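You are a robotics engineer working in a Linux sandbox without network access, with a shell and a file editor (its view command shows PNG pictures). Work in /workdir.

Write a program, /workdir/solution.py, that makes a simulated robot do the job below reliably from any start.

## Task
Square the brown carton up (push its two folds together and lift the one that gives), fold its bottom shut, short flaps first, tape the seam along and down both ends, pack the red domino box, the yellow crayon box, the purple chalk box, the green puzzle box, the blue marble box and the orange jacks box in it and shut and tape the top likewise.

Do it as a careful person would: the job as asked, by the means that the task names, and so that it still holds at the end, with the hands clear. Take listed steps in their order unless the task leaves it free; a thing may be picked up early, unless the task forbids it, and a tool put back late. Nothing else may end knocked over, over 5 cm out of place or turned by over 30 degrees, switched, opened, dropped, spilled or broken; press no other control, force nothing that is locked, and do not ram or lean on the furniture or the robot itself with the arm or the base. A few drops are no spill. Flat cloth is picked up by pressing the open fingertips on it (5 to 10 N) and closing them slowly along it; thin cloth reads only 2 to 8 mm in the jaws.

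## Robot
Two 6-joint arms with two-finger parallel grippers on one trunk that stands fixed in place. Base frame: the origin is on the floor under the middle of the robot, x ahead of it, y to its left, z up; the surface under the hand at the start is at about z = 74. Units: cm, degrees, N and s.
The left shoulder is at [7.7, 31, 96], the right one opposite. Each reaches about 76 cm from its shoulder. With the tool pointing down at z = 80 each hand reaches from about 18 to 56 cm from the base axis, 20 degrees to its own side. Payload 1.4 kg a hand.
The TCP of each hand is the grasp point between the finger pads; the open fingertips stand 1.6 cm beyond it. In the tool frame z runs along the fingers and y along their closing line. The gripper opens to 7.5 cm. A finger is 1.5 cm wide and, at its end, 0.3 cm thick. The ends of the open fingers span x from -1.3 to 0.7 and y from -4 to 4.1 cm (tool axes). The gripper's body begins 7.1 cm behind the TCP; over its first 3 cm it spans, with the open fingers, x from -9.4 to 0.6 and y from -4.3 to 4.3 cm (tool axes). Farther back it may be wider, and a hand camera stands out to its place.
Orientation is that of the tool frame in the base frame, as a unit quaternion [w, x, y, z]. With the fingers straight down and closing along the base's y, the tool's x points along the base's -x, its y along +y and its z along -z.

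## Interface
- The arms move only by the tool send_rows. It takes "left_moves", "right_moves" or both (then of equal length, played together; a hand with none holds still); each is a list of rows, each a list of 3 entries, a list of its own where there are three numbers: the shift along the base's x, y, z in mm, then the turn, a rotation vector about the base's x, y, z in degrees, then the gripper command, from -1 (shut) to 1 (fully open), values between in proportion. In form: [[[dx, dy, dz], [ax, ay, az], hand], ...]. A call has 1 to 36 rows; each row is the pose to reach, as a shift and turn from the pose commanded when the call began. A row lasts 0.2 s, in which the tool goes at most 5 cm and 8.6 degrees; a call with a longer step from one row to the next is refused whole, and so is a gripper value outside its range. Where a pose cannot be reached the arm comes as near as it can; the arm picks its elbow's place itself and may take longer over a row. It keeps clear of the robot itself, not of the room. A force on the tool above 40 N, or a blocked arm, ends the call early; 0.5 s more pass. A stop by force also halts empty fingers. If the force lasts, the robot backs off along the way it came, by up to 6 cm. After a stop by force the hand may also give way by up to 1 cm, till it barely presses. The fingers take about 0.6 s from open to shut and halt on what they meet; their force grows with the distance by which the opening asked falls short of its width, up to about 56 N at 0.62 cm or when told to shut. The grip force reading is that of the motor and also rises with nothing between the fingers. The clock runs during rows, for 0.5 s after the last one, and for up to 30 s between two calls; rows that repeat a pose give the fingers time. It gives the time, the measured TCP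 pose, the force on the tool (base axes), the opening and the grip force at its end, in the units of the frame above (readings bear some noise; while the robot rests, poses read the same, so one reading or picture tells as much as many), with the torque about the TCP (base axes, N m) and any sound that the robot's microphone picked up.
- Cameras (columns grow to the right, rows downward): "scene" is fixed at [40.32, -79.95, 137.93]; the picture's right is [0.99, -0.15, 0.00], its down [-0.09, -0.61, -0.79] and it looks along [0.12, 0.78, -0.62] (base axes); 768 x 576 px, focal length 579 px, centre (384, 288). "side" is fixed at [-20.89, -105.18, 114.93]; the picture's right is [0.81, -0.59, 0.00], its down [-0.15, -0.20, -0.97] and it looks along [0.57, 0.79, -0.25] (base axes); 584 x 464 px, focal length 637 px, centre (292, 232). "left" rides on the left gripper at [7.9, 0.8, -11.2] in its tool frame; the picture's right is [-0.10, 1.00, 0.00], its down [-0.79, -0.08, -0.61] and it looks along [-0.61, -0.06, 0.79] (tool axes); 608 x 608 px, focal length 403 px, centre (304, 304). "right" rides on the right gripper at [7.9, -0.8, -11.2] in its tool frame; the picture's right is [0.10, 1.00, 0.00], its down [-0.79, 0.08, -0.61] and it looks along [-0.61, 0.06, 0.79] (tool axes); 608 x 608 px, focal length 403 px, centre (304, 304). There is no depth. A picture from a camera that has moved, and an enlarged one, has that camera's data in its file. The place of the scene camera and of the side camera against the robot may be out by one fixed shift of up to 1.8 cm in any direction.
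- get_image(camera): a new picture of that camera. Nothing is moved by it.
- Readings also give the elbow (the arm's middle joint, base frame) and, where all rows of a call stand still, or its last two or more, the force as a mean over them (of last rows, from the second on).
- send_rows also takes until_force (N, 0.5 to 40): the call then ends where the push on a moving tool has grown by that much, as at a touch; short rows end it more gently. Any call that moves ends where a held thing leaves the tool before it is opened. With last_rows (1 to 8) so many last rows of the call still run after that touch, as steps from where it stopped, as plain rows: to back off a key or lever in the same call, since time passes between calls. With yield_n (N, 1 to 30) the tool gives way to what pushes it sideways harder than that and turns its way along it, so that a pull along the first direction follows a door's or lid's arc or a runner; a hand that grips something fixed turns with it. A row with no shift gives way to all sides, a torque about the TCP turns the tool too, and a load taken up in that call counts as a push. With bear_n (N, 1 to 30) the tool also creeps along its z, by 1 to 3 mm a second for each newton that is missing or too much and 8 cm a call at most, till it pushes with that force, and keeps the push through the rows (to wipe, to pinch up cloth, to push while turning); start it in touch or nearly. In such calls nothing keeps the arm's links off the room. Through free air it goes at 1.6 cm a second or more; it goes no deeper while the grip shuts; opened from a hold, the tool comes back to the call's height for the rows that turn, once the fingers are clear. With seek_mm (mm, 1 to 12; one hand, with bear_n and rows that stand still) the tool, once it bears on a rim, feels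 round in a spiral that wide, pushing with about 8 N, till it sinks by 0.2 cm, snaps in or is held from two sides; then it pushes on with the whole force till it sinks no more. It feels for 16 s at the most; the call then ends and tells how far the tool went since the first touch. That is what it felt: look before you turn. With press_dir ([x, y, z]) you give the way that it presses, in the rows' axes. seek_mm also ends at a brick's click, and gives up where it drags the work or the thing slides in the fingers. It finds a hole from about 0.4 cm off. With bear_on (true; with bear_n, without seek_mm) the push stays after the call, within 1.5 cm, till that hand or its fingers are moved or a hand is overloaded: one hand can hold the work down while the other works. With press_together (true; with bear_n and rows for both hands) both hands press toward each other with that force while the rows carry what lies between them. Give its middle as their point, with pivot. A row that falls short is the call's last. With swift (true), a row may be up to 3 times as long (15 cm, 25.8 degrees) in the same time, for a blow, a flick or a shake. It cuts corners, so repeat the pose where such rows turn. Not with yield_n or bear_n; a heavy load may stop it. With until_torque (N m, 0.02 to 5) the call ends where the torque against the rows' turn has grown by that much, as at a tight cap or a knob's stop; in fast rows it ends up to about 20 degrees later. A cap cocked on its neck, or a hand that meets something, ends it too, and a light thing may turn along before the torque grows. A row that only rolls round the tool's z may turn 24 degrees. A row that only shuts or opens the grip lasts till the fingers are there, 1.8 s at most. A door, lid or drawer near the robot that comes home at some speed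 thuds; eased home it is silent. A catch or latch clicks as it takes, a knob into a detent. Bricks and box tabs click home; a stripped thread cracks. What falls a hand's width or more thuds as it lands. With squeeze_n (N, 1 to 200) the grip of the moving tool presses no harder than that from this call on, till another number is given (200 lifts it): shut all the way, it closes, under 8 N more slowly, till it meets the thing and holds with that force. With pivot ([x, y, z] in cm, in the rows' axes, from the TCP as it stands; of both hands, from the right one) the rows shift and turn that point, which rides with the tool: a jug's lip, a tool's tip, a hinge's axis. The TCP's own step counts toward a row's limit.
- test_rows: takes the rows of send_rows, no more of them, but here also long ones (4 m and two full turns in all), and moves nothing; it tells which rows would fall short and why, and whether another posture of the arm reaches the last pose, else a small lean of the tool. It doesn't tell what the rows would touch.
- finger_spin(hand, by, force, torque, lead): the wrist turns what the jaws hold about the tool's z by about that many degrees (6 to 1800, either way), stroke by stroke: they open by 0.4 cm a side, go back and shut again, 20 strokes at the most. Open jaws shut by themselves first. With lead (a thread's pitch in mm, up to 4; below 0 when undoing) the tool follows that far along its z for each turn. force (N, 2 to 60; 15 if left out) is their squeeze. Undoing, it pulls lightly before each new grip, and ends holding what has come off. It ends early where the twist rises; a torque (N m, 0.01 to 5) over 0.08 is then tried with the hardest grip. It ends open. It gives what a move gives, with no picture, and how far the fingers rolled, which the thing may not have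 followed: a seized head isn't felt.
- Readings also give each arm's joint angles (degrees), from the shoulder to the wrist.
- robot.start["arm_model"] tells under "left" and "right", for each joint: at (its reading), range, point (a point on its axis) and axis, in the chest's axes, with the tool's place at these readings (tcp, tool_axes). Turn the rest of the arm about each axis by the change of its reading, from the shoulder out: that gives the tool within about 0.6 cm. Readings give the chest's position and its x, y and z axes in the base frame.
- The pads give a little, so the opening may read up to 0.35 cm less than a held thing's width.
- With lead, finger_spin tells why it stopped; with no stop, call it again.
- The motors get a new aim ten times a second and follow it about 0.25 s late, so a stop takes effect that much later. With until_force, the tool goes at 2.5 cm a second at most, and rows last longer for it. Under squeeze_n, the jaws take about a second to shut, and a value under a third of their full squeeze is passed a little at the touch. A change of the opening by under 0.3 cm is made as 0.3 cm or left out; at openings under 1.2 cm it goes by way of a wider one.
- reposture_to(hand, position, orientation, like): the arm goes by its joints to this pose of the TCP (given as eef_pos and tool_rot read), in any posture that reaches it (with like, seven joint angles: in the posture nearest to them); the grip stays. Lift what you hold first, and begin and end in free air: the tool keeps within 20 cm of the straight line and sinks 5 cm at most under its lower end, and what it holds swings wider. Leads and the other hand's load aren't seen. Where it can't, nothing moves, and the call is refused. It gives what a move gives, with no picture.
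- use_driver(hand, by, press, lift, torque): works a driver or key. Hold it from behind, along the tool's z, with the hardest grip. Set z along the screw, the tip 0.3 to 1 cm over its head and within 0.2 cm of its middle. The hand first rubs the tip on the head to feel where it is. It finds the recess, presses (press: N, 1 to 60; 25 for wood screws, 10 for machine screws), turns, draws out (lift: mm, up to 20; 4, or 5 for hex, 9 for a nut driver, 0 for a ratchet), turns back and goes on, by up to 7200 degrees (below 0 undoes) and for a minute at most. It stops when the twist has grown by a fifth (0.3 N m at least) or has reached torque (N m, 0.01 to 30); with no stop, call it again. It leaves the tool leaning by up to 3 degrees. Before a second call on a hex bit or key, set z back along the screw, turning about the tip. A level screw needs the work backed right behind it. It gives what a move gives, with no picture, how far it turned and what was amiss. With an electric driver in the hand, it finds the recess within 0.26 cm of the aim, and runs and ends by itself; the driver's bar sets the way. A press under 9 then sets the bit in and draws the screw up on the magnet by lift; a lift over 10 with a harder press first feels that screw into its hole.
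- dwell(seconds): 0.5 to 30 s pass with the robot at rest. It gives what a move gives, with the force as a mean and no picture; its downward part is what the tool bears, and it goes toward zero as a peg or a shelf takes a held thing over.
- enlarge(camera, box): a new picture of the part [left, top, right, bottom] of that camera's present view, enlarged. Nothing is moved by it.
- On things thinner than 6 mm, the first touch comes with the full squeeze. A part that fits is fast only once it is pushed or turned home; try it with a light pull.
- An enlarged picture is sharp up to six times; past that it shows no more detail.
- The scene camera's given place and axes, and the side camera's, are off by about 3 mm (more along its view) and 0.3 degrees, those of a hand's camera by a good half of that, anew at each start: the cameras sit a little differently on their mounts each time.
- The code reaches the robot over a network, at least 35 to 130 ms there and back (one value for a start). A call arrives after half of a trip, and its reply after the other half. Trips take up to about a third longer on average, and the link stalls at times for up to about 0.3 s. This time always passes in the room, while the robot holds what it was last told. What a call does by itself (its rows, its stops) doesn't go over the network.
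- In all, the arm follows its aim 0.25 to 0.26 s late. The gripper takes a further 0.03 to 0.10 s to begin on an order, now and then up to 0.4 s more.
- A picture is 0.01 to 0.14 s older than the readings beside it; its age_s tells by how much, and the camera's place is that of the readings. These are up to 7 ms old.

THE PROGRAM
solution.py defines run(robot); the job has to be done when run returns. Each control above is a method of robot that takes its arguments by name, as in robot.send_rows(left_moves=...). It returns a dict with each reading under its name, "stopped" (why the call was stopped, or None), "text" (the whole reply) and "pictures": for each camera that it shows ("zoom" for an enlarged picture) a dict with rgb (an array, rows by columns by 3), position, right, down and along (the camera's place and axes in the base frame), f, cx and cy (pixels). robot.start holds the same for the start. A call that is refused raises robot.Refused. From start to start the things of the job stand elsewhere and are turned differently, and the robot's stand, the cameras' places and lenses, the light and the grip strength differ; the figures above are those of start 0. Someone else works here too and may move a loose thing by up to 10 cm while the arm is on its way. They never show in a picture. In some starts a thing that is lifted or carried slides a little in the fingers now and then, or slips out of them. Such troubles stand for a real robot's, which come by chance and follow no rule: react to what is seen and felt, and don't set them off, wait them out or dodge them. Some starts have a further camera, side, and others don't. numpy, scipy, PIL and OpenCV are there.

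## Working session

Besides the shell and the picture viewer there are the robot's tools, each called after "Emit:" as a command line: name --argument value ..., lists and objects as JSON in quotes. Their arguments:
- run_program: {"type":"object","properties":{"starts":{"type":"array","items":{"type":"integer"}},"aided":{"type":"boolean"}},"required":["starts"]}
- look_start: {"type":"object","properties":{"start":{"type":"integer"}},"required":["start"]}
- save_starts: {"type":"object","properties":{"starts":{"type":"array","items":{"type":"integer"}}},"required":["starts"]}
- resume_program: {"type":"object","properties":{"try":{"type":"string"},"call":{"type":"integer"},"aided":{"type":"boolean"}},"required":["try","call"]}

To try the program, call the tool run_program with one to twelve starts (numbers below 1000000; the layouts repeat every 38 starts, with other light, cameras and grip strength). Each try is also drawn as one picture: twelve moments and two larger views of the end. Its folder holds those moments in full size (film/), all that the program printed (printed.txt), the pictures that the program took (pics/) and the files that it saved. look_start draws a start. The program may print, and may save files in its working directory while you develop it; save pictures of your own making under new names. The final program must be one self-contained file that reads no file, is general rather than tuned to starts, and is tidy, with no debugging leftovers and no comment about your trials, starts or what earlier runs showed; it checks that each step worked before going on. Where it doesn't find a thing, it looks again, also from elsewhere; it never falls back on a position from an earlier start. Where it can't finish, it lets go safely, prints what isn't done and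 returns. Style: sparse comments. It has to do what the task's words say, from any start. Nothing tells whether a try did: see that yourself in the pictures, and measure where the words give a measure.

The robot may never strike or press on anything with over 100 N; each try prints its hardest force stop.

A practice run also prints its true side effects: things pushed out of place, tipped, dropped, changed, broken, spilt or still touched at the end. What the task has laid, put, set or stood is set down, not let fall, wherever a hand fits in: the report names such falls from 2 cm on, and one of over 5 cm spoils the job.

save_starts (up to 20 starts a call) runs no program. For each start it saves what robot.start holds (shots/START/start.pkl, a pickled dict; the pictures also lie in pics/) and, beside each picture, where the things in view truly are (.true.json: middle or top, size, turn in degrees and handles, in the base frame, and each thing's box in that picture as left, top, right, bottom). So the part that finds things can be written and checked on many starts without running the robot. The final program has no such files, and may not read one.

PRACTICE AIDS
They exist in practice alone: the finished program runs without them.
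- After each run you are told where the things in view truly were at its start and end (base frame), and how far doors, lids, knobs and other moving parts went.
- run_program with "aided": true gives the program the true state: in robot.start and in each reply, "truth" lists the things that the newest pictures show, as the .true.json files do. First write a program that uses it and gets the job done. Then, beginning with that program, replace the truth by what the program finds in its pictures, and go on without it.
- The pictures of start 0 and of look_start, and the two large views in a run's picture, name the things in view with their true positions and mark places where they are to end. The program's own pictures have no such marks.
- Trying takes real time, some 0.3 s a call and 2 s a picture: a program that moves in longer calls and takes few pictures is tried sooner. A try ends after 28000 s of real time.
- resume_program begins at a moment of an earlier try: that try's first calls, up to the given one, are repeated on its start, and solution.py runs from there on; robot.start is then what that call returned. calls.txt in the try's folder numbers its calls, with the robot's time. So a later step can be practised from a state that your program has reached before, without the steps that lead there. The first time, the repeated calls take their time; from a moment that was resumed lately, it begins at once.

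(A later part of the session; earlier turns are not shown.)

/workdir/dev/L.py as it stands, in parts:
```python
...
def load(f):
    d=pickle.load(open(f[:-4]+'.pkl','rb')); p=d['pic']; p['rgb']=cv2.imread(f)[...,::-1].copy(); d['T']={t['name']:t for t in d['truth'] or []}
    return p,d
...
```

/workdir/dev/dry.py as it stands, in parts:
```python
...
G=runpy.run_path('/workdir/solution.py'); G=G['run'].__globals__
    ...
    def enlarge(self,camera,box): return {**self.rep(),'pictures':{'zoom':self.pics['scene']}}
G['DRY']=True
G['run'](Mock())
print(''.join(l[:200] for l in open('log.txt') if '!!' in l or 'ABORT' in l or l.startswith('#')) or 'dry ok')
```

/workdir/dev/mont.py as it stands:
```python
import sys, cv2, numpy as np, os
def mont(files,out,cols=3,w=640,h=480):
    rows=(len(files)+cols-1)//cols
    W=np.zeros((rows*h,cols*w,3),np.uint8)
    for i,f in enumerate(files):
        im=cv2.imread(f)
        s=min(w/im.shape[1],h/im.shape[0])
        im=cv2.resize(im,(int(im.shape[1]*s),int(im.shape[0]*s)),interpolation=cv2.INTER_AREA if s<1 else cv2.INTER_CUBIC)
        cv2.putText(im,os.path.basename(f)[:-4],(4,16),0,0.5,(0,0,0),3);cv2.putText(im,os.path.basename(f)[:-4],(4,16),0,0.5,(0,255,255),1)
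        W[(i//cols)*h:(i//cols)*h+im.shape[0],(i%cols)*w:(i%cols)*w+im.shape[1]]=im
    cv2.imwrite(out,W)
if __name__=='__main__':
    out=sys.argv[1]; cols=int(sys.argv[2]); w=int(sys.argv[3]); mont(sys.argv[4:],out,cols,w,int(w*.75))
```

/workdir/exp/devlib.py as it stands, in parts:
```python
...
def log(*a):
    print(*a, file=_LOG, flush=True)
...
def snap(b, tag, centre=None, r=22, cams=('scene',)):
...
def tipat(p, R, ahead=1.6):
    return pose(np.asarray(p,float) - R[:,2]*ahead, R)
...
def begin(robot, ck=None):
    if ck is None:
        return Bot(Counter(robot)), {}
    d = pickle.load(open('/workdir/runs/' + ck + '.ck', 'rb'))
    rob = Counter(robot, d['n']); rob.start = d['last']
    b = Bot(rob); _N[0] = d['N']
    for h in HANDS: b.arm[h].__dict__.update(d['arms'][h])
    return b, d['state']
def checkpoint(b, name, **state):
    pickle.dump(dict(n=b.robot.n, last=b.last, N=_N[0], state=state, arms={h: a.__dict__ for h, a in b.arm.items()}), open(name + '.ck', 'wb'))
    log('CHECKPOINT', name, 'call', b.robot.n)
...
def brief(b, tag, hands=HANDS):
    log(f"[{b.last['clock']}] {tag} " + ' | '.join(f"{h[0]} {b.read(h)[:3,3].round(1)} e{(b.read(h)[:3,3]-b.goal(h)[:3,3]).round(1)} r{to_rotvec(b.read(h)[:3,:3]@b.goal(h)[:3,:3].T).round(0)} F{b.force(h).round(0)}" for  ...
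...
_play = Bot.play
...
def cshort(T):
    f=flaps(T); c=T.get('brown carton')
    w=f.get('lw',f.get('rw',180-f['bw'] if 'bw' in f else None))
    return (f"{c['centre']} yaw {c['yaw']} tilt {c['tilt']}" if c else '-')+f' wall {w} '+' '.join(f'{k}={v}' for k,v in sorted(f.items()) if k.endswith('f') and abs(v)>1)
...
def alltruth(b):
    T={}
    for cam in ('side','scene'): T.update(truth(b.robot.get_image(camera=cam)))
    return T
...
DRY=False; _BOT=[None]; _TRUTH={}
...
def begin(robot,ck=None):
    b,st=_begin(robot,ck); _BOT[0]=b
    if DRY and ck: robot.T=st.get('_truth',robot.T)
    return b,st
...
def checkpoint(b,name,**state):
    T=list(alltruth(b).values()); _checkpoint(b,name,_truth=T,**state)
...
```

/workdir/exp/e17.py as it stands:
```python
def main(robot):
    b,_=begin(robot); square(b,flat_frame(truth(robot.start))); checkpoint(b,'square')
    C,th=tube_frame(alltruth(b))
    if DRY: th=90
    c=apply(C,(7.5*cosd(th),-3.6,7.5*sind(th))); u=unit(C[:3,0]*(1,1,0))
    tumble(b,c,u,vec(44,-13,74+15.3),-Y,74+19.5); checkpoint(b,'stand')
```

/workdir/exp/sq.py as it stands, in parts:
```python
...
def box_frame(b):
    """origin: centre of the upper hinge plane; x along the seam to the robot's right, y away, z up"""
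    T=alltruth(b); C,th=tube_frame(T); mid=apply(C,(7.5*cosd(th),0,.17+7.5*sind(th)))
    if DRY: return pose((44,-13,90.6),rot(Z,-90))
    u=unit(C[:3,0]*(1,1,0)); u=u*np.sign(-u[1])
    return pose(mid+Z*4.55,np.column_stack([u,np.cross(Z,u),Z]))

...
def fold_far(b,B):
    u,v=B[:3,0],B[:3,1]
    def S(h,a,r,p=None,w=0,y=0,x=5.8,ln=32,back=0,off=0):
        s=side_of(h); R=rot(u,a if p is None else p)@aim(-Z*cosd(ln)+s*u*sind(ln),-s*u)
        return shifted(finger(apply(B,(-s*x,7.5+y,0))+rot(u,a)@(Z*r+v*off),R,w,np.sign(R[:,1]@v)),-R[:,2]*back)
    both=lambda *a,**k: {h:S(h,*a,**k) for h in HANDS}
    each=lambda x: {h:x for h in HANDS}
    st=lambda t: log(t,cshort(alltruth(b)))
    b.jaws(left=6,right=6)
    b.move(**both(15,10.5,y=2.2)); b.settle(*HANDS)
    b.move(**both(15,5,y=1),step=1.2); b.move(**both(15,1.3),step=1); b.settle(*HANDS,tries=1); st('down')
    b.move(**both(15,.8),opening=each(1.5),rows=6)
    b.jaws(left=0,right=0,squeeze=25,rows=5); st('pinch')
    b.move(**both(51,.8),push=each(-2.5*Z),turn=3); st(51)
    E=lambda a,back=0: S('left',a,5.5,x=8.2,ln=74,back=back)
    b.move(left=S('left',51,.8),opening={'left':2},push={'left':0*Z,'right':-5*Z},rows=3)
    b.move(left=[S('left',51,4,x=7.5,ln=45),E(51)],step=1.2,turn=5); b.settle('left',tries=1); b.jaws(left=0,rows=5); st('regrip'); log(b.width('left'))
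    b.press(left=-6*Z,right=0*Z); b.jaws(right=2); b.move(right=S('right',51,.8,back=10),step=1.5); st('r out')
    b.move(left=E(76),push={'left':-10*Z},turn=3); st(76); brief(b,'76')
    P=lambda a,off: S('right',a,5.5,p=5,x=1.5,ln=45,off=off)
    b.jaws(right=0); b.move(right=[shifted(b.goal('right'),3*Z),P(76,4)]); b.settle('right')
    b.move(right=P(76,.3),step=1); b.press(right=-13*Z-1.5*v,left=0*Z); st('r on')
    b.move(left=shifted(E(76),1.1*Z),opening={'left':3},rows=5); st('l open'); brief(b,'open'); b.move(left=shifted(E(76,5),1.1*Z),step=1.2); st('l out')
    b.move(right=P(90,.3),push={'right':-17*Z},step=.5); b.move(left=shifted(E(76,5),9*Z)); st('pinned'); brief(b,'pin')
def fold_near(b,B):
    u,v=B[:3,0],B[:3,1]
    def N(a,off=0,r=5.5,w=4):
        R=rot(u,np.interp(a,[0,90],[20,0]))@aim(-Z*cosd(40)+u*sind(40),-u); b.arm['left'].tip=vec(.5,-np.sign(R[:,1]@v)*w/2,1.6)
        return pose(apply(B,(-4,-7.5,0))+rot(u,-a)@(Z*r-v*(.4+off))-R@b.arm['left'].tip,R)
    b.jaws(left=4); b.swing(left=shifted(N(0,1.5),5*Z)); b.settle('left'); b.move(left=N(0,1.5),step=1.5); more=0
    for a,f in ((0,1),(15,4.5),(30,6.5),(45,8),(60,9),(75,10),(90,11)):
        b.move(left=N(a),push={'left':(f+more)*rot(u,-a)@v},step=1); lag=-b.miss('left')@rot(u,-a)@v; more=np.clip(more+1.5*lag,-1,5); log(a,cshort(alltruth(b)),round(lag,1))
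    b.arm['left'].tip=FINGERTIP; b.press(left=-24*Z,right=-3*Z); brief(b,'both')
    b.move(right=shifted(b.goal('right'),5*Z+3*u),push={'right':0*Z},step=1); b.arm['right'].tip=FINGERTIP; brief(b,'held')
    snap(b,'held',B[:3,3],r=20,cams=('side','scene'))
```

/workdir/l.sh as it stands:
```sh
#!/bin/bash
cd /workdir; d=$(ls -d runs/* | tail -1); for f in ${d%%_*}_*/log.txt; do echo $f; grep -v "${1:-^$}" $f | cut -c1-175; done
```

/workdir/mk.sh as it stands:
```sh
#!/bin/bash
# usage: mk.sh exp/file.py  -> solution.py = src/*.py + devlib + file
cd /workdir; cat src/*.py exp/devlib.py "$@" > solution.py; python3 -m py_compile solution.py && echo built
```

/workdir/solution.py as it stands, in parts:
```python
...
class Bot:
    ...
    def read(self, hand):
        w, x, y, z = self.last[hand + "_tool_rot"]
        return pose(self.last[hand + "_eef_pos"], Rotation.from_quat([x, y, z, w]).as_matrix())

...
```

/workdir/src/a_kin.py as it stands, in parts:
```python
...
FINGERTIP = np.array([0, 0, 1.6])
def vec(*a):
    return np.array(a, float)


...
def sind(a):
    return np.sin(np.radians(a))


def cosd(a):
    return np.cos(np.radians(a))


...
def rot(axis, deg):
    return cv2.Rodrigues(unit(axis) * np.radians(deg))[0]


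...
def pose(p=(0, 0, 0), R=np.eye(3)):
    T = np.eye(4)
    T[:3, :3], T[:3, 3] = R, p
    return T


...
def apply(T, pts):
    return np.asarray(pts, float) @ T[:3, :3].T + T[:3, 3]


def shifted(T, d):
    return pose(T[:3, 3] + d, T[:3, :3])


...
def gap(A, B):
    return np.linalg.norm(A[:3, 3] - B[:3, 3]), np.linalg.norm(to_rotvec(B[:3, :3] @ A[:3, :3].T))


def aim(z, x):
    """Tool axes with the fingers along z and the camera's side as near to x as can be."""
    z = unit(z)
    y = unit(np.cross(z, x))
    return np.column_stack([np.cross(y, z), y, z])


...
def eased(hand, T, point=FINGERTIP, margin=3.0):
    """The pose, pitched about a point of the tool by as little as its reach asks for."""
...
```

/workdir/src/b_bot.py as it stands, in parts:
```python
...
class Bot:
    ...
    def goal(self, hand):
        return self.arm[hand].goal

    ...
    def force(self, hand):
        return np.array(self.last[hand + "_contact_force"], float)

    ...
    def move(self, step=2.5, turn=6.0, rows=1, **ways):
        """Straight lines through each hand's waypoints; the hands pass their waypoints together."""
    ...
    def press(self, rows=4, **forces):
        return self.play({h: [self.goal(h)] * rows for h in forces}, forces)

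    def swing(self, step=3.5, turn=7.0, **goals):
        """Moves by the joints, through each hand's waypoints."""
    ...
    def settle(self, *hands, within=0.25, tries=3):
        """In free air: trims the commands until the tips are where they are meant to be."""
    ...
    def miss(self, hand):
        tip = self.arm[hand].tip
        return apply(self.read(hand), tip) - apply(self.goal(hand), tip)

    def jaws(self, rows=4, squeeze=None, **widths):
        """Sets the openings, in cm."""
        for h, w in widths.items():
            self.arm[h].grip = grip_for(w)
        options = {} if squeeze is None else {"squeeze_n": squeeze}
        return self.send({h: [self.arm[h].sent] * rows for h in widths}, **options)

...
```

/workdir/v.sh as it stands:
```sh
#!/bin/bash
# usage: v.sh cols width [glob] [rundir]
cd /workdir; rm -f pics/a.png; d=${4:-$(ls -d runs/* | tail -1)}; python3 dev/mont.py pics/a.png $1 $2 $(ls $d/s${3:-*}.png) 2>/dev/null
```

Emit:
resume_program --try "032_start8" --call 118 --aided true

```text
start 8: the program ran to its end; ended at 133 s after 32 calls; force stops 0; side effects: post carton back bottom is still touched; picture: runs/038_start8/film.png
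truly, at the start (base frame, cm): brown carton middle [43.2, -19.4, 74.2], turned -92.0 degrees; red domino box middle [41.5, 15.8, 75.7], turned -13.0 degrees; brown carton inside top [39.2, -19.3, 81.8], turned -92.0 degrees; yellow crayon box middle [42.1, 4.5, 75.1], turned 111.0 degrees; purple chalk box middle [69.0, 16.5, 75.3], turned -173.0 degrees; green puzzle box middle [57.2, 28.9, 75.8], turned 40.0 degrees; blue marble box middle [37.2, 27.4, 75.8], turned -57.0 degrees; orange jacks box middle [59.5, 2.6, 75.5], turned -144.0 degrees; brown carton left bottom flap middle [35.3, -15.7, 74.8], turned to 0.0 degrees (shut 90.0, open 0.0); brown carton front bottom flap middle [34.8, -19.1, 74.2], turned to 0.0 degrees (shut 90.0, open 0.0); brown carton left wall middle [43.3, -15.9, 74.8], turned to 2.0 degrees (shut 90.0, open 0.0); brown carton back bottom flap middle [34.3, -34.1, 75.1], turned to 0.0 degrees (shut 90.0, open 0.0); brown carton back wall middle [42.7, -34.4, 75.1], turned to 178.0 degrees (shut 90.0, open 0.0); brown carton left top flap middle [51.3, -16.2, 74.8], turned to 0.0 degrees (shut 90.0, open 0.0); brown carton front top flap middle [51.6, -19.7, 74.2], turned to 0.0 degrees (shut 90.0, open 0.0); brown carton right bottom flap middle [34.6, -37.7, 74.4], turned to -0.0 degrees (shut 90.0, open 0.0)
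truly, at the end (base frame, cm): brown carton middle [35.9, -13.4, 86.2], turned -91.0 degrees; red domino box middle [41.5, 15.8, 75.7], turned -13.0 degrees; brown carton inside top [43.6, -13.5, 90.2], turned -91.0 degrees; yellow crayon box middle [42.1, 4.5, 75.1], turned 111.0 degrees; purple chalk box middle [69.0, 16.5, 75.3], turned -173.0 degrees; green puzzle box middle [57.2, 28.9, 75.8], turned 40.0 degrees; blue marble box middle [37.2, 27.4, 75.8], turned -57.0 degrees; orange jacks box middle [59.5, 2.6, 75.5], turned -144.0 degrees; brown carton left bottom flap middle [43.9, -5.9, 90.4], turned to 89.2 degrees (shut 90.0, open 0.0); brown carton left wall middle [43.8, -2.1, 86.1], turned to 91.8 degrees (shut 90.0, open 0.0); brown carton right bottom flap middle [43.3, -20.7, 90.6], turned to 88.2 degrees (shut 90.0, open 0.0); brown carton back bottom flap middle [47.6, -13.1, 91.8], turned to 74.9 degrees (shut 90.0, open 0.0); brown carton right wall middle [43.3, -24.5, 86.3], turned to 91.8 degrees (shut 90.0, open 0.0); brown carton back wall middle [51.3, -13.3, 86.2], turned to 88.2 degrees (shut 90.0, open 0.0); brown carton front bottom flap middle [35.8, -13.3, 94.6], turned to -1.3 degrees (shut 90.0, open 0.0); brown carton left top flap middle [43.8, -2.2, 78.2], turned to -0.0 degrees (shut 90.0, open 0.0)
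truly, parts that move: brown carton left bottom flap turns from 90 (shut) to 0 (open) degrees: 0 at the start, 0 to 98.9 on the way, 89.2 at the end; brown carton front bottom flap turns from 90 (shut) to 0 (open) degrees: 0 at the start, -1.3 to 0.1 on the way, -1.3 at the end; brown carton left wall turns from 90 (shut) to 0 (open) degrees: 2 at the start, 2 to 91.8 on the way, 91.8 at the end; brown carton back bottom flap turns from 90 (shut) to 0 (open) degrees: 0 at the start, 0 to 75.1 on the way, 74.9 at the end; brown carton back wall turns from 90 (shut) to 0 (open) degrees: 178 at the start, 88.2 to 178 on the way, 88.2 at the end; brown carton left top flap turns from 90 (shut) to 0 (open) degrees: 0 at the start, 0 to 0 on the way, -0 at the end; brown carton front top flap turns from 90 (shut) to 0 (open) degrees: 0 at the start, 0 to 0 on the way, 0 at the end; brown carton right bottom flap turns from 90 (shut) to 0 (open) degrees: -0 at the start, -0 to 88.3 on the way, 88.2 at the end
```

```bash
cd /workdir; ./l.sh; ./v.sh 2 450
```

```text
runs/038_start8/log.txt
down [37.0, -12.5, 86.1] yaw -91.0 tilt 90 wall 89.8 btf=1.4 lbf=94.5 rbf=87.4
pinch [37.3, -12.8, 86.1] yaw -90.0 tilt 90 wall 89.5 bbf=15.7 btf=1.5 lbf=84.3 rbf=81.3
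51 [36.9, -13.4, 86.1] yaw -90.0 tilt 90 wall 91.8 bbf=50.6 lbf=88.9 rbf=85.5
regrip [36.7, -13.4, 86.1] yaw -90.0 tilt 90 wall 91.4 bbf=50.1 lbf=88.2 rbf=85.7
0.32
r out [35.9, -13.5, 86.2] yaw -91.0 tilt 90 wall 91.5 bbf=48.9 fbf=-1.3 lbf=88.2 rbf=85.5
  !! STOP stopped in row 9 (left hand): the arm was blocked; the commanded pose is now the measured one
ABORT Abort('stop') [('main', 593), ('fold_far', 574), ('move', 275), ('_checked', 478), ('_checked', 454)]
  TRUE abort [35.9, -13.4, 86.2] yaw -91.0 tilt 90 wall 91.8 bbf=74.9 fbf=-1.3 lbf=89.2 rbf=88.2
```

View /workdir/pics/a.png

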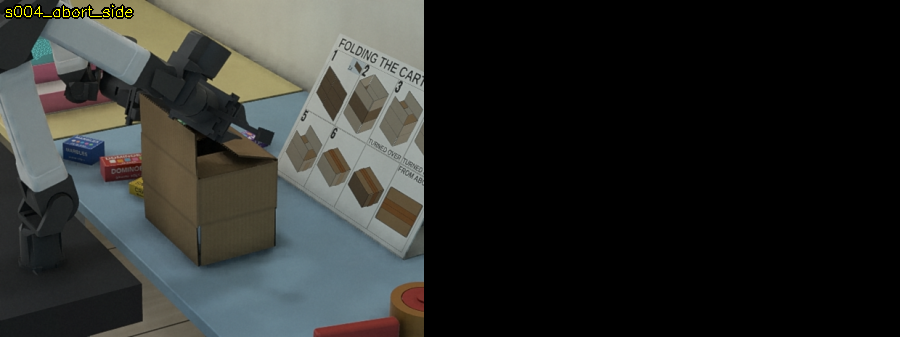

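```bash
cd /workdir; ls runs/038_start8 | head -20; tail -4 runs/038_start8/calls.txt | cut -c1-600; python3 -c "
import pickle;d=pickle.load(open('/workdir/runs/038_start8/s004_abort_side.pkl','rb'))
print(d['last']['text'])"; grep -l blocked runs/*/log.txt runs/*/calls.txt | head -20
```

```text
calls.txt
film
film.png
log.txt
pics
printed.txt
s004_abort_side.pkl
s004_abort_side.png
solution.py
147 129.3 s get_image
148 132.3 s send_rows
149 132.4 s get_image
150 132.5 s enlarge
clock: 132.3
left_eef_pos: [45.63, -3.09, 93.5]
left_tool_rot: [0.698, 0.701, 0.145, 0.022]
left_contact_force: [0.5, -0.1, 1.9]
left_wrist_torque: [0.07, 0.19, -0.01]
left_gripper_width: 0.3
left_grasp_force: 23.1
left_joint angles: [29.6, 35.9, 0.0, 131.0, -74.9, 43.1, -81.6]
left_elbow: [21.19, 21.41, 117.4]
right_eef_pos: [43.8, -24.27, 97.69]
right_tool_rot: [-0.471, 0.7, -0.521, 0.125]
right_contact_force: [0.0, 0.0, 1.0]
right_wrist_torque: [-0.03, -0.01, -0.02]
right_gripper_width: 2.04
right_grasp_force: 0.0
right_joint angles: [1.5, -14.2, 0.0, 139.5, 2.4, 59.3, -89.7]
right_elbow: [1.51, -30.11, 121.61]
left joints allow a turn about the tool's z of: [30.0, -200.0]
chest position: [-0.0, 0.02, 96.01]
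chest axes: [[1.0, 0.0, 0.0], [0.0, 1.0, 0.0], [0.0, 0.0, 1.0]]
stops so far: 1
stopped in row 9 (left hand): the arm was blocked; the commanded pose is now the measured one
runs/021_start8/log.txt
runs/022_start22/log.txt
runs/022_start27/log.txt
runs/022_start8/log.txt
runs/038_start8/log.txt
```

```bash
cd /workdir; grep -B1 -A1 blocked runs/021_start8/log.txt runs/022_start2*/log.txt | cut -c1-260; grep -n "push\|press" exp/e13.py exp/e14.py | cut -c1-220
```

```text
runs/021_start8/log.txt-  TRUE released [43.2, -22.0, 77.0] yaw -92.0 tilt 14 wall 2.0 
runs/021_start8/log.txt:  !! STOP stopped in row 14 (right hand): the arm was blocked (hand on something outside); the commanded pose is now the measured one
runs/021_start8/log.txt-  TRUE held 105 [47.2, -19.6, 80.3] yaw -67.0 tilt 34 wall 2.0 
runs/021_start8/log.txt-  TRUE released [41.9, -18.7, 76.5] yaw -91.0 tilt 12 wall 2.0 
runs/021_start8/log.txt:  !! STOP stopped in row 17 (right hand): the arm was blocked (hand on something outside); the commanded pose is now the measured one
runs/021_start8/log.txt-  TRUE held 120 [46.2, -18.9, 74.2] yaw -71.0 tilt 0 wall 2.0 btf=-1.1
--
runs/022_start22/log.txt-  TRUE  [33.1, -29.3, 74.2] yaw -58.0 tilt 0 wall 2.0 
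runs/022_start22/log.txt:  !! STOP stopped in row 4 (left hand): the arm was blocked (hand on something outside); the commanded pose is now the measured one
runs/022_start22/log.txt-  TRUE  [35.0, -32.7, 74.5] yaw -60.0 tilt 2 wall 2.0 
runs/022_start22/log.txt:  !! STOP stopped in row 8 (left hand): the arm was blocked (hand on something outside); the commanded pose is now the measured one
runs/022_start22/log.txt-  TRUE  [37.6, -31.9, 75.2] yaw -78.0 tilt 3 wall 2.0 
--
runs/022_start22/log.txt-RES 15 30 z 0.0 0.0 [2.0, 2.0, 2.0, 2.0, 2.0, 2.0] [-2.5  3.4 -1.5] [ 1.  -0.7  1. ] [0. 0. 0.] [0. 0. 0.]
runs/022_start22/log.txt:  !! STOP stopped in row 1 (left hand): the arm was blocked (arm near the other arm); the commanded pose is now the measured one
runs/022_start22/log.txt-  !! STOP row 13 (row 13: the arm would meet the robot's body; short by 0.4 cm and 1.0 degrees)
--
runs/022_start22/log.txt-  TRUE  [38.5, -31.5, 75.1] yaw -81.0 tilt 5 wall 2.2 
runs/022_start22/log.txt:  !! STOP stopped in row 4 (left hand): the arm was blocked (hand on something outside); the commanded pose is now the measured one
runs/022_start22/log.txt-  TRUE  [38.0, -31.8, 74.2] yaw -80.0 tilt 0 wall 2.0 
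--
runs/022_start22/log.txt-  !! REACH left 0 3 [ 41.38 -28.18  76.26] [53. 88. 14. 58. 78. 62.] -49.6
runs/022_start22/log.txt:  !! STOP stopped in row 2 (left hand): the arm was blocked (hand on something outside); the commanded pose is now the measured one
runs/022_start22/log.txt-  !! REACH left 3 4 [ 41.5  -29.17  75.46] [53. 89. 14. 57. 78. 62.] -54.6
--
runs/022_start22/log.txt-  !! STOP row 1 (row 1: the arm can't take that pose from this posture; short by 2.1 cm and 2.0 degrees)
runs/022_start22/log.txt:  !! STOP stopped in row 1 (left hand): the arm was blocked (hand on something outside); the commanded pose is now the measured one
runs/022_start22/log.txt-  !! REACH left 0 4 [ 36.2  -21.15  75.7 ] [52. 86. 18. 57. 75. 63.] -2.2
--
runs/022_start22/log.txt-  !! REACH left 0 4 [ 36.2  -21.15  75.7 ] [52. 86. 18. 57. 75. 63.] -2.2
runs/022_start22/log.txt:  !! STOP stopped in row 4 (right hand): the arm was blocked (hand on something outside); the commanded pose is now the measured one
runs/022_start22/log.txt-  TRUE  [42.8, -40.1, 74.2] yaw -83.0 tilt 0 wall 2.0 
runs/022_start22/log.txt-  !! REACH left 0 4 [ 34.51 -28.17  73.65] [55. 89. 24. 32. 70. 68.] -1.1
runs/022_start22/log.txt:  !! STOP stopped in row 7 (right hand): the arm was blocked (hand on something outside); the commanded pose is now the measured one
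runs/022_start22/log.txt-  TRUE  [39.1, -36.2, 74.2] yaw -73.0 tilt 0 wall 2.0 
runs/022_start22/log.txt-  !! REACH left 0 4 [ 31.65 -35.77  77.44] [60. 93. 21. 10. 65. 73.] -1.9
runs/022_start22/log.txt:  !! STOP stopped in row 3 (left hand): the arm was blocked (hand on something outside); the commanded pose is now the measured one
runs/022_start22/log.txt-  TRUE  [38.9, -36.0, 74.2] yaw -72.0 tilt 0 wall 2.0 
--
runs/022_start27/log.txt-  TRUE  [26.8, -28.8, 74.2] yaw -62.0 tilt 0 wall 2.0 
runs/022_start27/log.txt:  !! STOP stopped in row 4 (right hand): the arm was blocked (hand on something outside); the commanded pose is now the measured one
runs/022_start27/log.txt-  TRUE  [26.4, -28.3, 74.2] yaw -62.0 tilt 0 wall 2.0 
runs/022_start27/log.txt:  !! STOP stopped in row 7 (right hand): the arm was blocked (hand on something outside); the commanded pose is now the measured one
runs/022_start27/log.txt-  TRUE  [26.4, -28.2, 74.2] yaw -62.0 tilt 0 wall 2.0 
runs/022_start27/log.txt:  !! STOP stopped in row 7 (right hand): the arm was blocked (hand on something outside); the commanded pose is now the measured one
runs/022_start27/log.txt-  TRUE  [26.1, -27.7, 74.2] yaw -62.0 tilt 0 wall 2.0 
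--
runs/022_start27/log.txt-  !! STOP row 1 (row 1: the arm would meet the robot's body; short by 1.2 cm and 2.0 degrees)
runs/022_start27/log.txt:  !! STOP stopped in row 6 (right hand): the arm was blocked (hand on something outside); the commanded pose is now the measured one
runs/022_start27/log.txt-  TRUE  [23.8, -26.2, 74.6] yaw -55.0 tilt 2 wall 2.0 
--
runs/022_start27/log.txt-  TRUE  [23.5, -25.8, 74.6] yaw -55.0 tilt 2 wall 2.0 
runs/022_start27/log.txt:  !! STOP stopped in row 4 (right hand): the arm was blocked (hand on something outside); the commanded pose is now the measured one
runs/022_start27/log.txt-  TRUE  [23.0, -25.2, 74.6] yaw -55.0 tilt 2 wall 2.0 
--
runs/022_start27/log.txt-  TRUE  [21.2, -23.3, 74.6] yaw -55.0 tilt 2 wall 2.0 
runs/022_start27/log.txt:  !! STOP stopped in row 1 (left hand): the arm was blocked (arm near the other arm); the commanded pose is now the measured one
runs/022_start27/log.txt-  TRUE  [21.2, -23.3, 74.6] yaw -55.0 tilt 2 wall 2.0 
exp/e13.py:9:    b.move(left=L(-12.2,0),right=tipat(P(27.5,0,0),lean(18)),push={'left':-3*Z,'right':-3*Z},rows=3); brief(b,'down')
exp/e13.py:11:    b.move(right=tipat(P(27.5,0,z0+.3),lean(18)),push={'right':0*Z},rows=2); b.settle('right',within=.15); brief(b,'hover')
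exp/e13.py:12:    b.move(left=L(-11.2,0),right=tipat(P(26,0,z0+.3),lean(18)),push={'left':-3*Z+3*u,'right':-3*u},rows=4); brief(b,'touch'); peek(b)
exp/e13.py:13:    b.press(left=-3*Z+18*u,right=-18*u,rows=8); brief(b,'press'); peek(b)
exp/e13.py:16:        b.move(right=R(th,ln),push={'left':-3*Z+f*u,'right':-f*u},step=.7); brief(b,f'th{th}'); T=peek(b)
exp/e14.py:10:        b.move(left=L(-12,0),right=R(28.3,0),push={'left':-3*Z,'right':-3*Z},rows=3)
exp/e14.py:12:        b.move(right=R(28.3,z0+.3),push={'right':0*Z},rows=2); b.settle('right',within=.15)
exp/e14.py:13:        b.move(left=L(-11,zl),right=R(26,z0+.3),push={'left':-3*Z+4*u,'right':-4*u},rows=4)
exp/e14.py:14:        b.press(left=-3*Z+9*u,right=-9*u)
exp/e14.py:17:            b.press(left=-3*Z+f*u,right=-f*u); T=peek(b); w=flaps(T); w=w.get('lw',w.get('rw')); out.append(w)
exp/e14.py:20:        b.move(right=R(26,z0+.6),push={'left':-3*Z+6*u,'right':-6*u},rows=5); b.press(left=0*Z,right=0*Z)
```

```bash
cd /workdir; cat >> dev/dry.py <<'E'
if len(sys.argv)>2:
    for k,v in sorted(LEAD.items(),key=lambda t:-t[1][0])[:int(sys.argv[2])]: print(k,np.round(v[0],1),v[1:])
E
python3 - <<'E'
s=open('/workdir/dev/dry.py').read()
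s=s.replace("G['DRY']=True","""G['DRY']=True
LEAD={}; _c=G['Arm'].command
def cmd(self,T,push):
    import traceback
    U=_c(self,T,push); q=G['ik'](self.name,U)[0]; d=q-G['ik'](self.name,T)[0]; f=[f for f in traceback.extract_stack() if f.filename.endswith('solution.py') and f.name not in('play','move','press','_checked','<listcomp>','settle')][-1]
    k=(f.name,f.lineno,self.name)
    if k not in LEAD or np.abs(d).max()>LEAD[k][0]: LEAD[k]=(np.abs(d).max(),d.round(0).tolist(),np.round(G['gap'](T,U),1).tolist(),q.round(0).tolist())
    return U
G['Arm'].command=cmd""")
open('/workdir/dev/dry.py','w').write(s)
E
python3 dev/dry.py 8 5; ./mk.sh exp/sq.py exp/e17.py; python3 dev/dry.py 8 4
```

```text
dry ok
('fold_near', 588, 'left') 12.9 ([-0.0, 10.0, 5.0, 13.0, 7.0, 1.0], [15.3, 29.5], [39.0, 54.0, 65.0, 61.0, 67.0, -42.0])
('fold_far', 574, 'left') 12.5 ([0.0, 5.0, 3.0, 13.0, 2.0, 1.0], [11.2, 21.6], [31.0, 41.0, 134.0, -59.0, 48.0, -79.0])
('fold_far', 577, 'left') 9.2 ([0.0, 4.0, 3.0, 9.0, 1.0, 1.0], [8.7, 16.3], [31.0, 40.0, 134.0, -63.0, 48.0, -79.0])
('fold_far', 579, 'right') 7.9 ([0.0, 4.0, 4.0, 3.0, 8.0, 1.0], [7.0, 14.2], [9.0, 28.0, 97.0, 53.0, 54.0, -77.0])
('fold_far', 573, 'left') 6.4 ([-0.0, 3.0, 2.0, 6.0, -0.0, 2.0], [7.1, 13.9], [28.0, 30.0, 125.0, -37.0, 42.0, -61.0])
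built
dry ok
('square', 495, 'right') 23.0 ([7.0, -1.0, 0.0, 6.0, -23.0, 7.0], [11.8, 23.4], [-2.0, 44.0, 95.0, 43.0, 95.0, -2.0])
('square', 498, 'right') 20.8 ([7.0, -1.0, 0.0, 5.0, -21.0, 6.0], [10.7, 21.1], [-3.0, 43.0, 95.0, 43.0, 97.0, -2.0])
('square', 495, 'left') 15.8 ([8.0, 0.0, -4.0, -16.0, -13.0, 6.0], [12.7, 23.0], [41.0, 64.0, 64.0, 12.0, 47.0, 43.0])
('square', 498, 'left') 14.2 ([7.0, 0.0, -3.0, -14.0, -11.0, 6.0], [11.4, 20.4], [40.0, 64.0, 64.0, 13.0, 49.0, 43.0])
```

```bash
cd /workdir; sed -i "s/b.move(left=E(76),push={'left':-10\*Z},turn=3)/b.move(left=E(74),push={'left':-7*Z},turn=2.5)/; s/E(76/E(74/g; s/P(76/P(73/g" exp/sq.py; cat > exp/e19.py <<'E'
def main(robot):
    b,_=begin(robot,'032_start8/short')
    B=box_frame(b); fold_far(b,B); checkpoint(b,'far'); B=box_frame(b); fold_near(b,B); checkpoint(b,'held',B=B)
    if DRY: return
    for ln in (20,55):
      T=tipat((45,-40,74),eased('right',tipat((45,-40,74),aim(-Z*cosd(ln)+X*sind(ln),-Z-X)))[:3,:3])
      for F,n in ((15,8),(15,2),(26,12),(26,4),(26,2)):
        b.move(right=shifted(T,8*Z),push={'right':0*Z}); b.move(right=T,step=1.5)
        why=_play(b,{'right':[T]*n},{'right':-F*Z}); log('BLK',ln,F,n,np.round(gap(b.arm['right'].sent,T),1),b.force('right').round(0),why and why[:70])
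E
./mk.sh exp/sq.py exp/e19.py; python3 dev/dry.py 8
```

```text
built
dry ok
```

Emit:
resume_program --try "032_start8" --call 118 --aided true

```text
start 8: the program ran to its end; ended at 218 s after 114 calls; force stops 3, the hardest at 42 N; side effects: post carton left bottom is still touched; post carton front bottom is still touched; picture: runs/039_start8/film.png
truly, at the start (base frame, cm): brown carton middle [43.2, -19.4, 74.2], turned -92.0 degrees; red domino box middle [41.5, 15.8, 75.7], turned -13.0 degrees; brown carton inside top [39.2, -19.3, 81.8], turned -92.0 degrees; yellow crayon box middle [42.1, 4.5, 75.1], turned 111.0 degrees; purple chalk box middle [69.0, 16.5, 75.3], turned -173.0 degrees; green puzzle box middle [57.2, 28.9, 75.8], turned 40.0 degrees; blue marble box middle [37.2, 27.4, 75.8], turned -57.0 degrees; orange jacks box middle [59.5, 2.6, 75.5], turned -144.0 degrees; brown carton left bottom flap middle [35.3, -15.7, 74.8], turned to 0.0 degrees (shut 90.0, open 0.0); brown carton front bottom flap middle [34.8, -19.1, 74.2], turned to 0.0 degrees (shut 90.0, open 0.0); brown carton left wall middle [43.3, -15.9, 74.8], turned to 2.0 degrees (shut 90.0, open 0.0); brown carton back bottom flap middle [34.3, -34.1, 75.1], turned to 0.0 degrees (shut 90.0, open 0.0); brown carton back wall middle [42.7, -34.4, 75.1], turned to 178.0 degrees (shut 90.0, open 0.0); brown carton left top flap middle [51.3, -16.2, 74.8], turned to 0.0 degrees (shut 90.0, open 0.0); brown carton front top flap middle [51.6, -19.7, 74.2], turned to 0.0 degrees (shut 90.0, open 0.0); brown carton right bottom flap middle [34.6, -37.7, 74.4], turned to -0.0 degrees (shut 90.0, open 0.0)
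truly, at the end (base frame, cm): brown carton middle [37.4, -12.7, 86.0], turned -82.0 degrees; red domino box middle [41.5, 15.8, 75.7], turned -13.0 degrees; brown carton inside top [44.9, -11.7, 90.2], turned -82.0 degrees; yellow crayon box middle [42.1, 4.6, 75.1], turned 111.0 degrees; purple chalk box middle [69.0, 16.5, 75.3], turned -173.0 degrees; green puzzle box middle [57.2, 28.9, 75.8], turned 40.0 degrees; blue marble box middle [37.2, 27.4, 75.8], turned -57.0 degrees; orange jacks box middle [59.5, 2.6, 75.5], turned -144.0 degrees; brown carton front bottom flap middle [38.5, -12.5, 94.2], turned to 19.8 degrees (shut 90.0, open 0.0); brown carton left bottom flap middle [44.0, -4.2, 90.3], turned to 90.2 degrees (shut 90.0, open 0.0); brown carton left wall middle [43.5, -0.5, 86.1], turned to 91.0 degrees (shut 90.0, open 0.0); brown carton back bottom flap middle [49.5, -10.7, 93.3], turned to 51.6 degrees (shut 90.0, open 0.0); brown carton right bottom flap middle [45.9, -18.8, 90.7], turned to 86.2 degrees (shut 90.0, open 0.0); brown carton front top flap middle [38.5, -12.6, 77.8], turned to 12.6 degrees (shut 90.0, open 0.0); brown carton back wall middle [52.6, -10.3, 86.4], turned to 89.0 degrees (shut 90.0, open 0.0); brown carton left top flap middle [43.7, -0.5, 78.2], turned to 0.4 degrees (shut 90.0, open 0.0)
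truly, parts that move: brown carton left bottom flap turns from 90 (shut) to 0 (open) degrees: 0 at the start, 0 to 98.3 on the way, 90.2 at the end; brown carton front bottom flap turns from 90 (shut) to 0 (open) degrees: 0 at the start, -1.3 to 29.2 on the way, 19.8 at the end; brown carton left wall turns from 90 (shut) to 0 (open) degrees: 2 at the start, 2 to 92.4 on the way, 91 at the end; brown carton back bottom flap turns from 90 (shut) to 0 (open) degrees: 0 at the start, 0 to 90.3 on the way, 51.6 at the end; brown carton back wall turns from 90 (shut) to 0 (open) degrees: 178 at the start, 87.6 to 178 on the way, 89 at the end; brown carton left top flap turns from 90 (shut) to 0 (open) degrees: 0 at the start, -0.4 to 0.4 on the way, 0.4 at the end; brown carton front top flap turns from 90 (shut) to 0 (open) degrees: 0 at the start, -2.5 to 18.1 on the way, 12.6 at the end; brown carton right bottom flap turns from 90 (shut) to 0 (open) degrees: -0 at the start, -0 to 90 on the way, 86.2 at the end
```

```bash
cd /workdir; ./l.sh; ./v.sh 2 450
```

```text
runs/039_start8/log.txt
down [37.0, -12.5, 86.1] yaw -91.0 tilt 90 wall 89.6 lbf=89.3 rbf=86.3
pinch [37.2, -12.9, 86.1] yaw -90.0 tilt 90 wall 90.0 bbf=15.6 lbf=84.0 rbf=79.6
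51 [37.0, -13.4, 86.1] yaw -90.0 tilt 90 wall 92.0 bbf=50.0 lbf=88.6 rbf=85.2
regrip [36.8, -13.5, 86.1] yaw -89.0 tilt 90 wall 91.8 bbf=50.0 btf=1.5 lbf=88.5 rbf=85.4
0.32
r out [36.3, -13.5, 86.2] yaw -91.0 tilt 90 wall 92.2 bbf=48.7 fbf=-1.3 lbf=88.6 rbf=84.9
76 [36.3, -13.6, 86.1] yaw -91.0 tilt 90 wall 92.3 bbf=73.4 fbf=-1.3 lbf=89.3 rbf=87.9
[132.8] 76 l [45.9 -3.  93.2] e[-0.4 -0.2  0.9] r[-1. -3. -2.] F[ 0.  1. 10.] | r [ 43.8 -24.3  97.7] e[0.2 0.2 0.4] r[-1. -1.  1.] F[3. 1. 2.] 
r on [36.3, -13.6, 86.1] yaw -90.0 tilt 90 wall 92.3 bbf=74.7 fbf=-1.3 lbf=89.3 rbf=88.1
l open [36.0, -13.6, 86.1] yaw -90.0 tilt 90 wall 92.3 bbf=79.9 btf=-2.2 fbf=-1.3 lbf=89.4 rbf=88.6
[146.1] open l [45.9 -2.9 94.3] e[-0.3 -0.1  0.8] r[-1. -4. -1.] F[ 2. -2. -4.] | r [ 46.8 -15.8  93. ] e[ 0.1 -0.6 -0.7] r[-2. -0. -1.] F[ 3. -2. 11.] 
l out [35.1, -13.3, 86.1] yaw -89.0 tilt 90 wall 92.0 bbf=84.2 btf=-2.7 fbf=-1.3 lbf=89.5 rbf=89.1
pinned [35.2, -13.4, 86.1] yaw -89.0 tilt 90 wall 91.1 bbf=90.3 fbf=-1.3 lbf=90.0 rbf=90.0
[151.0] pin l [ 44.2   1.7 102. ] e[-0.8 -0.3  0.3] r[-1. -2. -3.] F[ 0. -1. -3.] | r [ 46.4 -15.8  92.1] e[ 0.  -0.6  0. ] r[-3. -0. -1.] F[ 1. -1. 17.] 
CHECKPOINT far call 171
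0 [35.3, -13.4, 86.1] yaw -89.0 tilt 90 wall 91.1 bbf=90.3 lbf=90.0 rbf=90.0 -0.1
15 [36.4, -13.3, 86.1] yaw -89.0 tilt 90 wall 91.1 bbf=90.3 btf=8.6 fbf=5.6 ftf=-1.5 lbf=90.0 rbf=90.0 -0.4
30 [37.1, -13.4, 86.1] yaw -89.0 tilt 91 wall 91.6 bbf=90.3 fbf=9.2 ftf=-1.5 lbf=90.0 rbf=90.0 0.0
45 [37.4, -13.5, 86.1] yaw -89.0 tilt 91 wall 91.9 bbf=90.3 fbf=11.5 ftf=-2.5 lbf=90.0 rbf=90.0 0.7
60 [38.1, -13.0, 86.1] yaw -92.0 tilt 91 wall 92.4 bbf=90.3 fbf=4.9 ftf=-2.5 lbf=90.0 rbf=90.0 -0.6
75 [38.0, -13.0, 86.1] yaw -92.0 tilt 91 wall 92.4 bbf=90.3 fbf=7.8 ftf=-2.5 lbf=90.0 rbf=90.0 0.3
90 [38.0, -13.0, 86.1] yaw -92.0 tilt 91 wall 92.4 bbf=90.3 fbf=10.1 ftf=-2.4 lbf=90.0 rbf=90.0 1.1
[171.2] both l [39.4 -7.5 92.4] e[-3.4  0.9 -0.2] r[4. 9. 1.] F[-2. -4. 30.] | r [ 48.  -15.6  92.4] e[ 1.6 -0.4  0.3] r[-2. -5. -1.] F[ 1. -1.  3.] 
[173.0] held l [38.4 -6.9 92. ] e[-4.4  1.5 -0.6] r[ 5. 12.  1.] F[-2. -2. 30.] | r [ 46.7 -17.9  97.6] e[0.2 0.2 0.5] r[ 0. -1.  0.] F[-1.  0. -2.] 
  TRUE held [36.1, -12.7, 86.2] yaw -91.0 tilt 89 wall 91.5 bbf=52.3 fbf=17.5 ftf=11.4 lbf=89.0 rbf=86.0
CHECKPOINT held call 208
BLK 20 15 8 [ 6.8 11.3] [ 0.  0. 21.] None
BLK 20 15 2 [ 6.8 11.3] [ 0.  1. 20.] None
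BLK 20 26 12 [11.1 18.9] [ 1.  0. 26.] None
BLK 20 26 4 [11.1 18.9] [-2.  0. 28.] None
BLK 20 26 2 [11.1 18.9] [ 0.  1. 28.] None
  !! LOW right 73.1 [ 43.69 -40.    74.92]
BLK 55 15 8 [1.1 3.8] [-3.  1.  6.] stopped in row 7 (right hand): the force on the tool passed its limit 
  !! LOW right 73.1 [ 43.69 -40.    74.92]
BLK 55 15 2 [1.  1.5] [-6.  1. 10.] stopped in row 4 (right hand): the force on the tool passed its limit 
  !! LOW right 73.1 [ 43.69 -40.    74.92]
  !! STOP stopped in row 6 (right hand): the force on the tool passed its limit at 40 N (the readings are from after the stop); the commanded pose is now the me
ABORT Abort('stop') [('main', 598), ('move', 275), ('_checked', 478), ('_checked', 454)]
  TRUE abort [37.4, -12.7, 86.0] yaw -82.0 tilt 89 wall 91.0 bbf=51.6 fbf=19.8 ftf=12.7 lbf=90.2 rbf=86.2
```

View /workdir/pics/a.png

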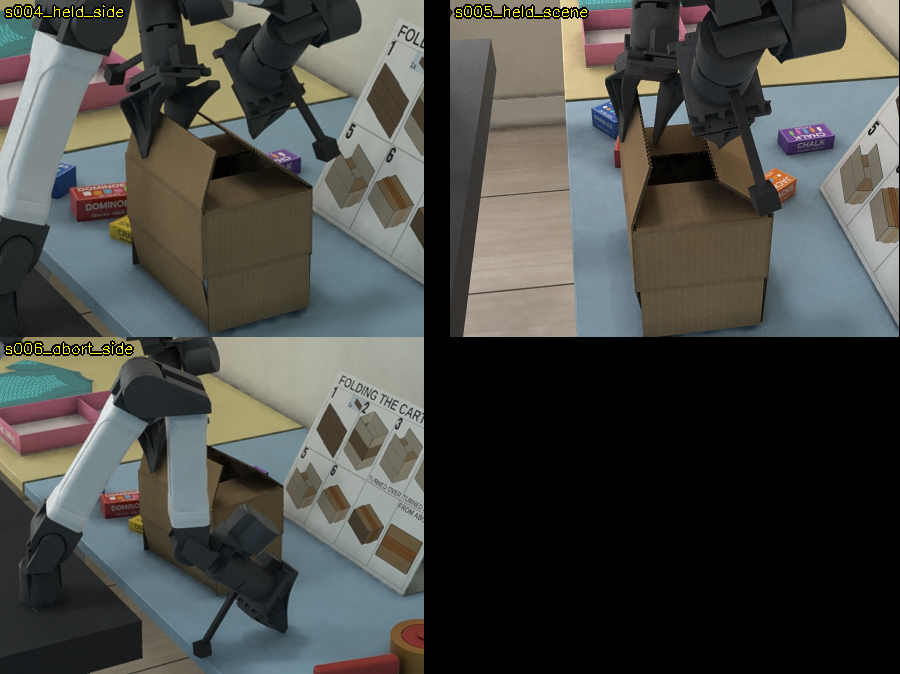

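```bash
cd /workdir; python3 - <<'E'
s=open('exp/sq.py').read()
a=s.index("def fold_near")
s=s[:a]+'''def fold_near(b,B):
    u,v=B[:3,0],B[:3,1]; pin=b.miss('right')@v; drift=0
    def N(a,off=0,r=5.9,w=3.6):
        R=rot(u,np.interp(a,[0,90],[20,0]))@aim(-Z*cosd(40)+u*sind(40),-u); b.arm['left'].tip=vec(.5,-np.sign(R[:,1]@v)*w/2,1.6)
        return pose(apply(B,(-3,-7.5+drift,0))+rot(u,-a)@(Z*r-v*(.4+off))-R@b.arm['left'].tip,R)
    b.jaws(left=3.6); b.swing(left=shifted(N(0,1.5),5*Z)); b.settle('left'); b.move(left=N(0,1.5),step=1.5); more=0
    for a,f in ((0,1),(10,3.5),(20,5.5),(32,6.5),(45,7.5),(60,8.5),(75,9.5),(90,11)):
        F=(f+more)*rot(u,-a)@v
        b.move(left=N(a),push={'left':F,'right':-19*Z-v*(F@v)},step=1,rows=3); drift=b.miss('right')@v-pin
        lag=(apply(N(a),b.arm['left'].tip)-apply(b.read('left'),b.arm['left'].tip))@rot(u,-a)@v; more=np.clip(more+1.5*lag,-1,5); log(a,cshort(alltruth(b)),round(lag,1),round(drift,1))
    b.arm['left'].tip=FINGERTIP; b.press(left=-24*Z,right=-3*Z); brief(b,'both')
    b.move(right=shifted(b.goal('right'),5*Z+3*u),push={'right':0*Z},step=1); b.arm['right'].tip=FINGERTIP; brief(b,'held')
    snap(b,'held',B[:3,3],r=20,cams=('side','scene'))
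'''
open('exp/sq.py','w').write(s)
open('exp/e19.py','w').write('''def main(robot):
    b,_=begin(robot,'039_start8/far')
    B=box_frame(b); fold_near(b,B); checkpoint(b,'held',B=box_frame(b))
''')
E
./mk.sh exp/sq.py exp/e19.py; python3 dev/dry.py 8
```

```text
built
dry ok
```

Emit:
resume_program --try "039_start8" --call 171 --aided true

```text
start 8: the program ran to its end; ended at 177 s after 42 calls; force stops 0; side effects: post carton back bottom is still touched; post carton front bottom is still touched; picture: runs/040_start8/film.png
truly, at the start (base frame, cm): brown carton middle [43.2, -19.4, 74.2], turned -92.0 degrees; red domino box middle [41.5, 15.8, 75.7], turned -13.0 degrees; brown carton inside top [39.2, -19.3, 81.8], turned -92.0 degrees; yellow crayon box middle [42.1, 4.5, 75.1], turned 111.0 degrees; purple chalk box middle [69.0, 16.5, 75.3], turned -173.0 degrees; green puzzle box middle [57.2, 28.9, 75.8], turned 40.0 degrees; blue marble box middle [37.2, 27.4, 75.8], turned -57.0 degrees; orange jacks box middle [59.5, 2.6, 75.5], turned -144.0 degrees; brown carton left bottom flap middle [35.3, -15.7, 74.8], turned to 0.0 degrees (shut 90.0, open 0.0); brown carton front bottom flap middle [34.8, -19.1, 74.2], turned to 0.0 degrees (shut 90.0, open 0.0); brown carton left wall middle [43.3, -15.9, 74.8], turned to 2.0 degrees (shut 90.0, open 0.0); brown carton back bottom flap middle [34.3, -34.1, 75.1], turned to 0.0 degrees (shut 90.0, open 0.0); brown carton back wall middle [42.7, -34.4, 75.1], turned to 178.0 degrees (shut 90.0, open 0.0); brown carton left top flap middle [51.3, -16.2, 74.8], turned to 0.0 degrees (shut 90.0, open 0.0); brown carton front top flap middle [51.6, -19.7, 74.2], turned to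 0.0 degrees (shut 90.0, open 0.0); brown carton right bottom flap middle [34.6, -37.7, 74.4], turned to -0.0 degrees (shut 90.0, open 0.0)
truly, at the end (base frame, cm): brown carton middle [35.8, -13.4, 86.1], turned -89.0 degrees; red domino box middle [41.5, 15.8, 75.7], turned -13.0 degrees; brown carton inside top [43.5, -13.2, 90.1], turned -89.0 degrees; yellow crayon box middle [42.1, 4.5, 75.1], turned 111.0 degrees; purple chalk box middle [69.0, 16.5, 75.3], turned -173.0 degrees; green puzzle box middle [57.2, 28.9, 75.8], turned 40.0 degrees; blue marble box middle [37.2, 27.4, 75.8], turned -57.0 degrees; orange jacks box middle [59.5, 2.6, 75.5], turned -144.0 degrees; brown carton left bottom flap middle [43.3, -5.6, 90.3], turned to 90.0 degrees (shut 90.0, open 0.0); brown carton front bottom flap middle [39.6, -13.3, 90.9], turned to 87.1 degrees (shut 90.0, open 0.0); brown carton back bottom flap middle [47.3, -12.8, 90.7], turned to 90.3 degrees (shut 90.0, open 0.0); brown carton right bottom flap middle [43.6, -20.4, 90.3], turned to 90.0 degrees (shut 90.0, open 0.0); brown carton left wall middle [43.2, -1.8, 86.1], turned to 91.1 degrees (shut 90.0, open 0.0); brown carton back wall middle [51.1, -12.7, 86.1], turned to 88.9 degrees (shut 90.0, open 0.0); brown carton right wall middle [43.8, -24.2, 86.1], turned to 91.1 degrees (shut 90.0, open 0.0); brown carton left top flap middle [43.2, -1.8, 78.1], turned to -0.0 degrees (shut 90.0, open 0.0)
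truly, parts that move: brown carton left bottom flap turns from 90 (shut) to 0 (open) degrees: 0 at the start, 0 to 97.8 on the way, 90 at the end; brown carton front bottom flap turns from 90 (shut) to 0 (open) degrees: 0 at the start, -1.3 to 87.1 on the way, 87.1 at the end; brown carton left wall turns from 90 (shut) to 0 (open) degrees: 2 at the start, 2 to 92.3 on the way, 91.1 at the end; brown carton back bottom flap turns from 90 (shut) to 0 (open) degrees: 0 at the start, 0 to 90.4 on the way, 90.3 at the end; brown carton back wall turns from 90 (shut) to 0 (open) degrees: 178 at the start, 87.7 to 178 on the way, 88.9 at the end; brown carton left top flap turns from 90 (shut) to 0 (open) degrees: 0 at the start, 0 to 0 on the way, -0 at the end; brown carton front top flap turns from 90 (shut) to 0 (open) degrees: 0 at the start, -4 to 0 on the way, -4 at the end; brown carton right bottom flap turns from 90 (shut) to 0 (open) degrees: -0 at the start, -0 to 90.1 on the way, 90 at the end
```

```bash
cd /workdir; ./l.sh; ./v.sh 2 450
```

```text
runs/040_start8/log.txt
0 [35.2, -13.4, 86.1] yaw -89.0 tilt 90 wall 91.1 bbf=90.3 lbf=90.0 rbf=90.0 -0.1 -0.1
10 [35.3, -13.4, 86.1] yaw -89.0 tilt 90 wall 91.1 bbf=90.3 fbf=6.2 lbf=90.0 rbf=90.0 -0.0 -0.3
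20 [35.3, -13.4, 86.1] yaw -89.0 tilt 90 wall 91.1 bbf=90.3 fbf=11.1 lbf=90.0 rbf=90.0 0.5 -0.3
32 [35.3, -13.4, 86.1] yaw -89.0 tilt 90 wall 91.1 bbf=90.3 fbf=23.1 lbf=90.0 rbf=90.0 0.6 -0.3
45 [35.3, -13.4, 86.1] yaw -89.0 tilt 90 wall 91.1 bbf=90.3 fbf=54.1 lbf=90.0 rbf=90.0 -0.7 -0.3
60 [35.3, -13.4, 86.1] yaw -89.0 tilt 90 wall 91.1 bbf=90.3 fbf=75.3 lbf=90.0 rbf=90.0 -0.9 -0.2
75 [35.3, -13.4, 86.1] yaw -89.0 tilt 90 wall 91.1 bbf=90.3 fbf=80.1 lbf=90.0 rbf=90.0 -0.0 -0.0
90 [35.8, -13.4, 86.1] yaw -89.0 tilt 90 wall 91.1 bbf=90.3 btf=4.1 fbf=86.7 lbf=90.0 rbf=90.0 0.8 0.4
[174.3] both l [41.8 -8.9 92.1] e[-1.2  0.5 -0.5] r[ 2.  3. -2.] F[ 0. -0. 26.] | r [ 47.  -15.6  92.4] e[ 0.6 -0.4  0.3] r[-2. -2. -1.] F[-2. -1.  2.] 
[176.2] held l [41.8 -8.9 92. ] e[-1.2  0.5 -0.6] r[ 2.  3. -2.] F[-2.  1. 25.] | r [ 46.7 -17.8  97.4] e[0.2 0.4 0.3] r[ 0. -1.  0.] F[ 0.  0. -2.] 
  TRUE held [35.8, -13.4, 86.1] yaw -89.0 tilt 90 wall 91.1 bbf=90.3 fbf=87.1 ftf=-4.0 lbf=90.0 rbf=90.0
CHECKPOINT held call 213
```

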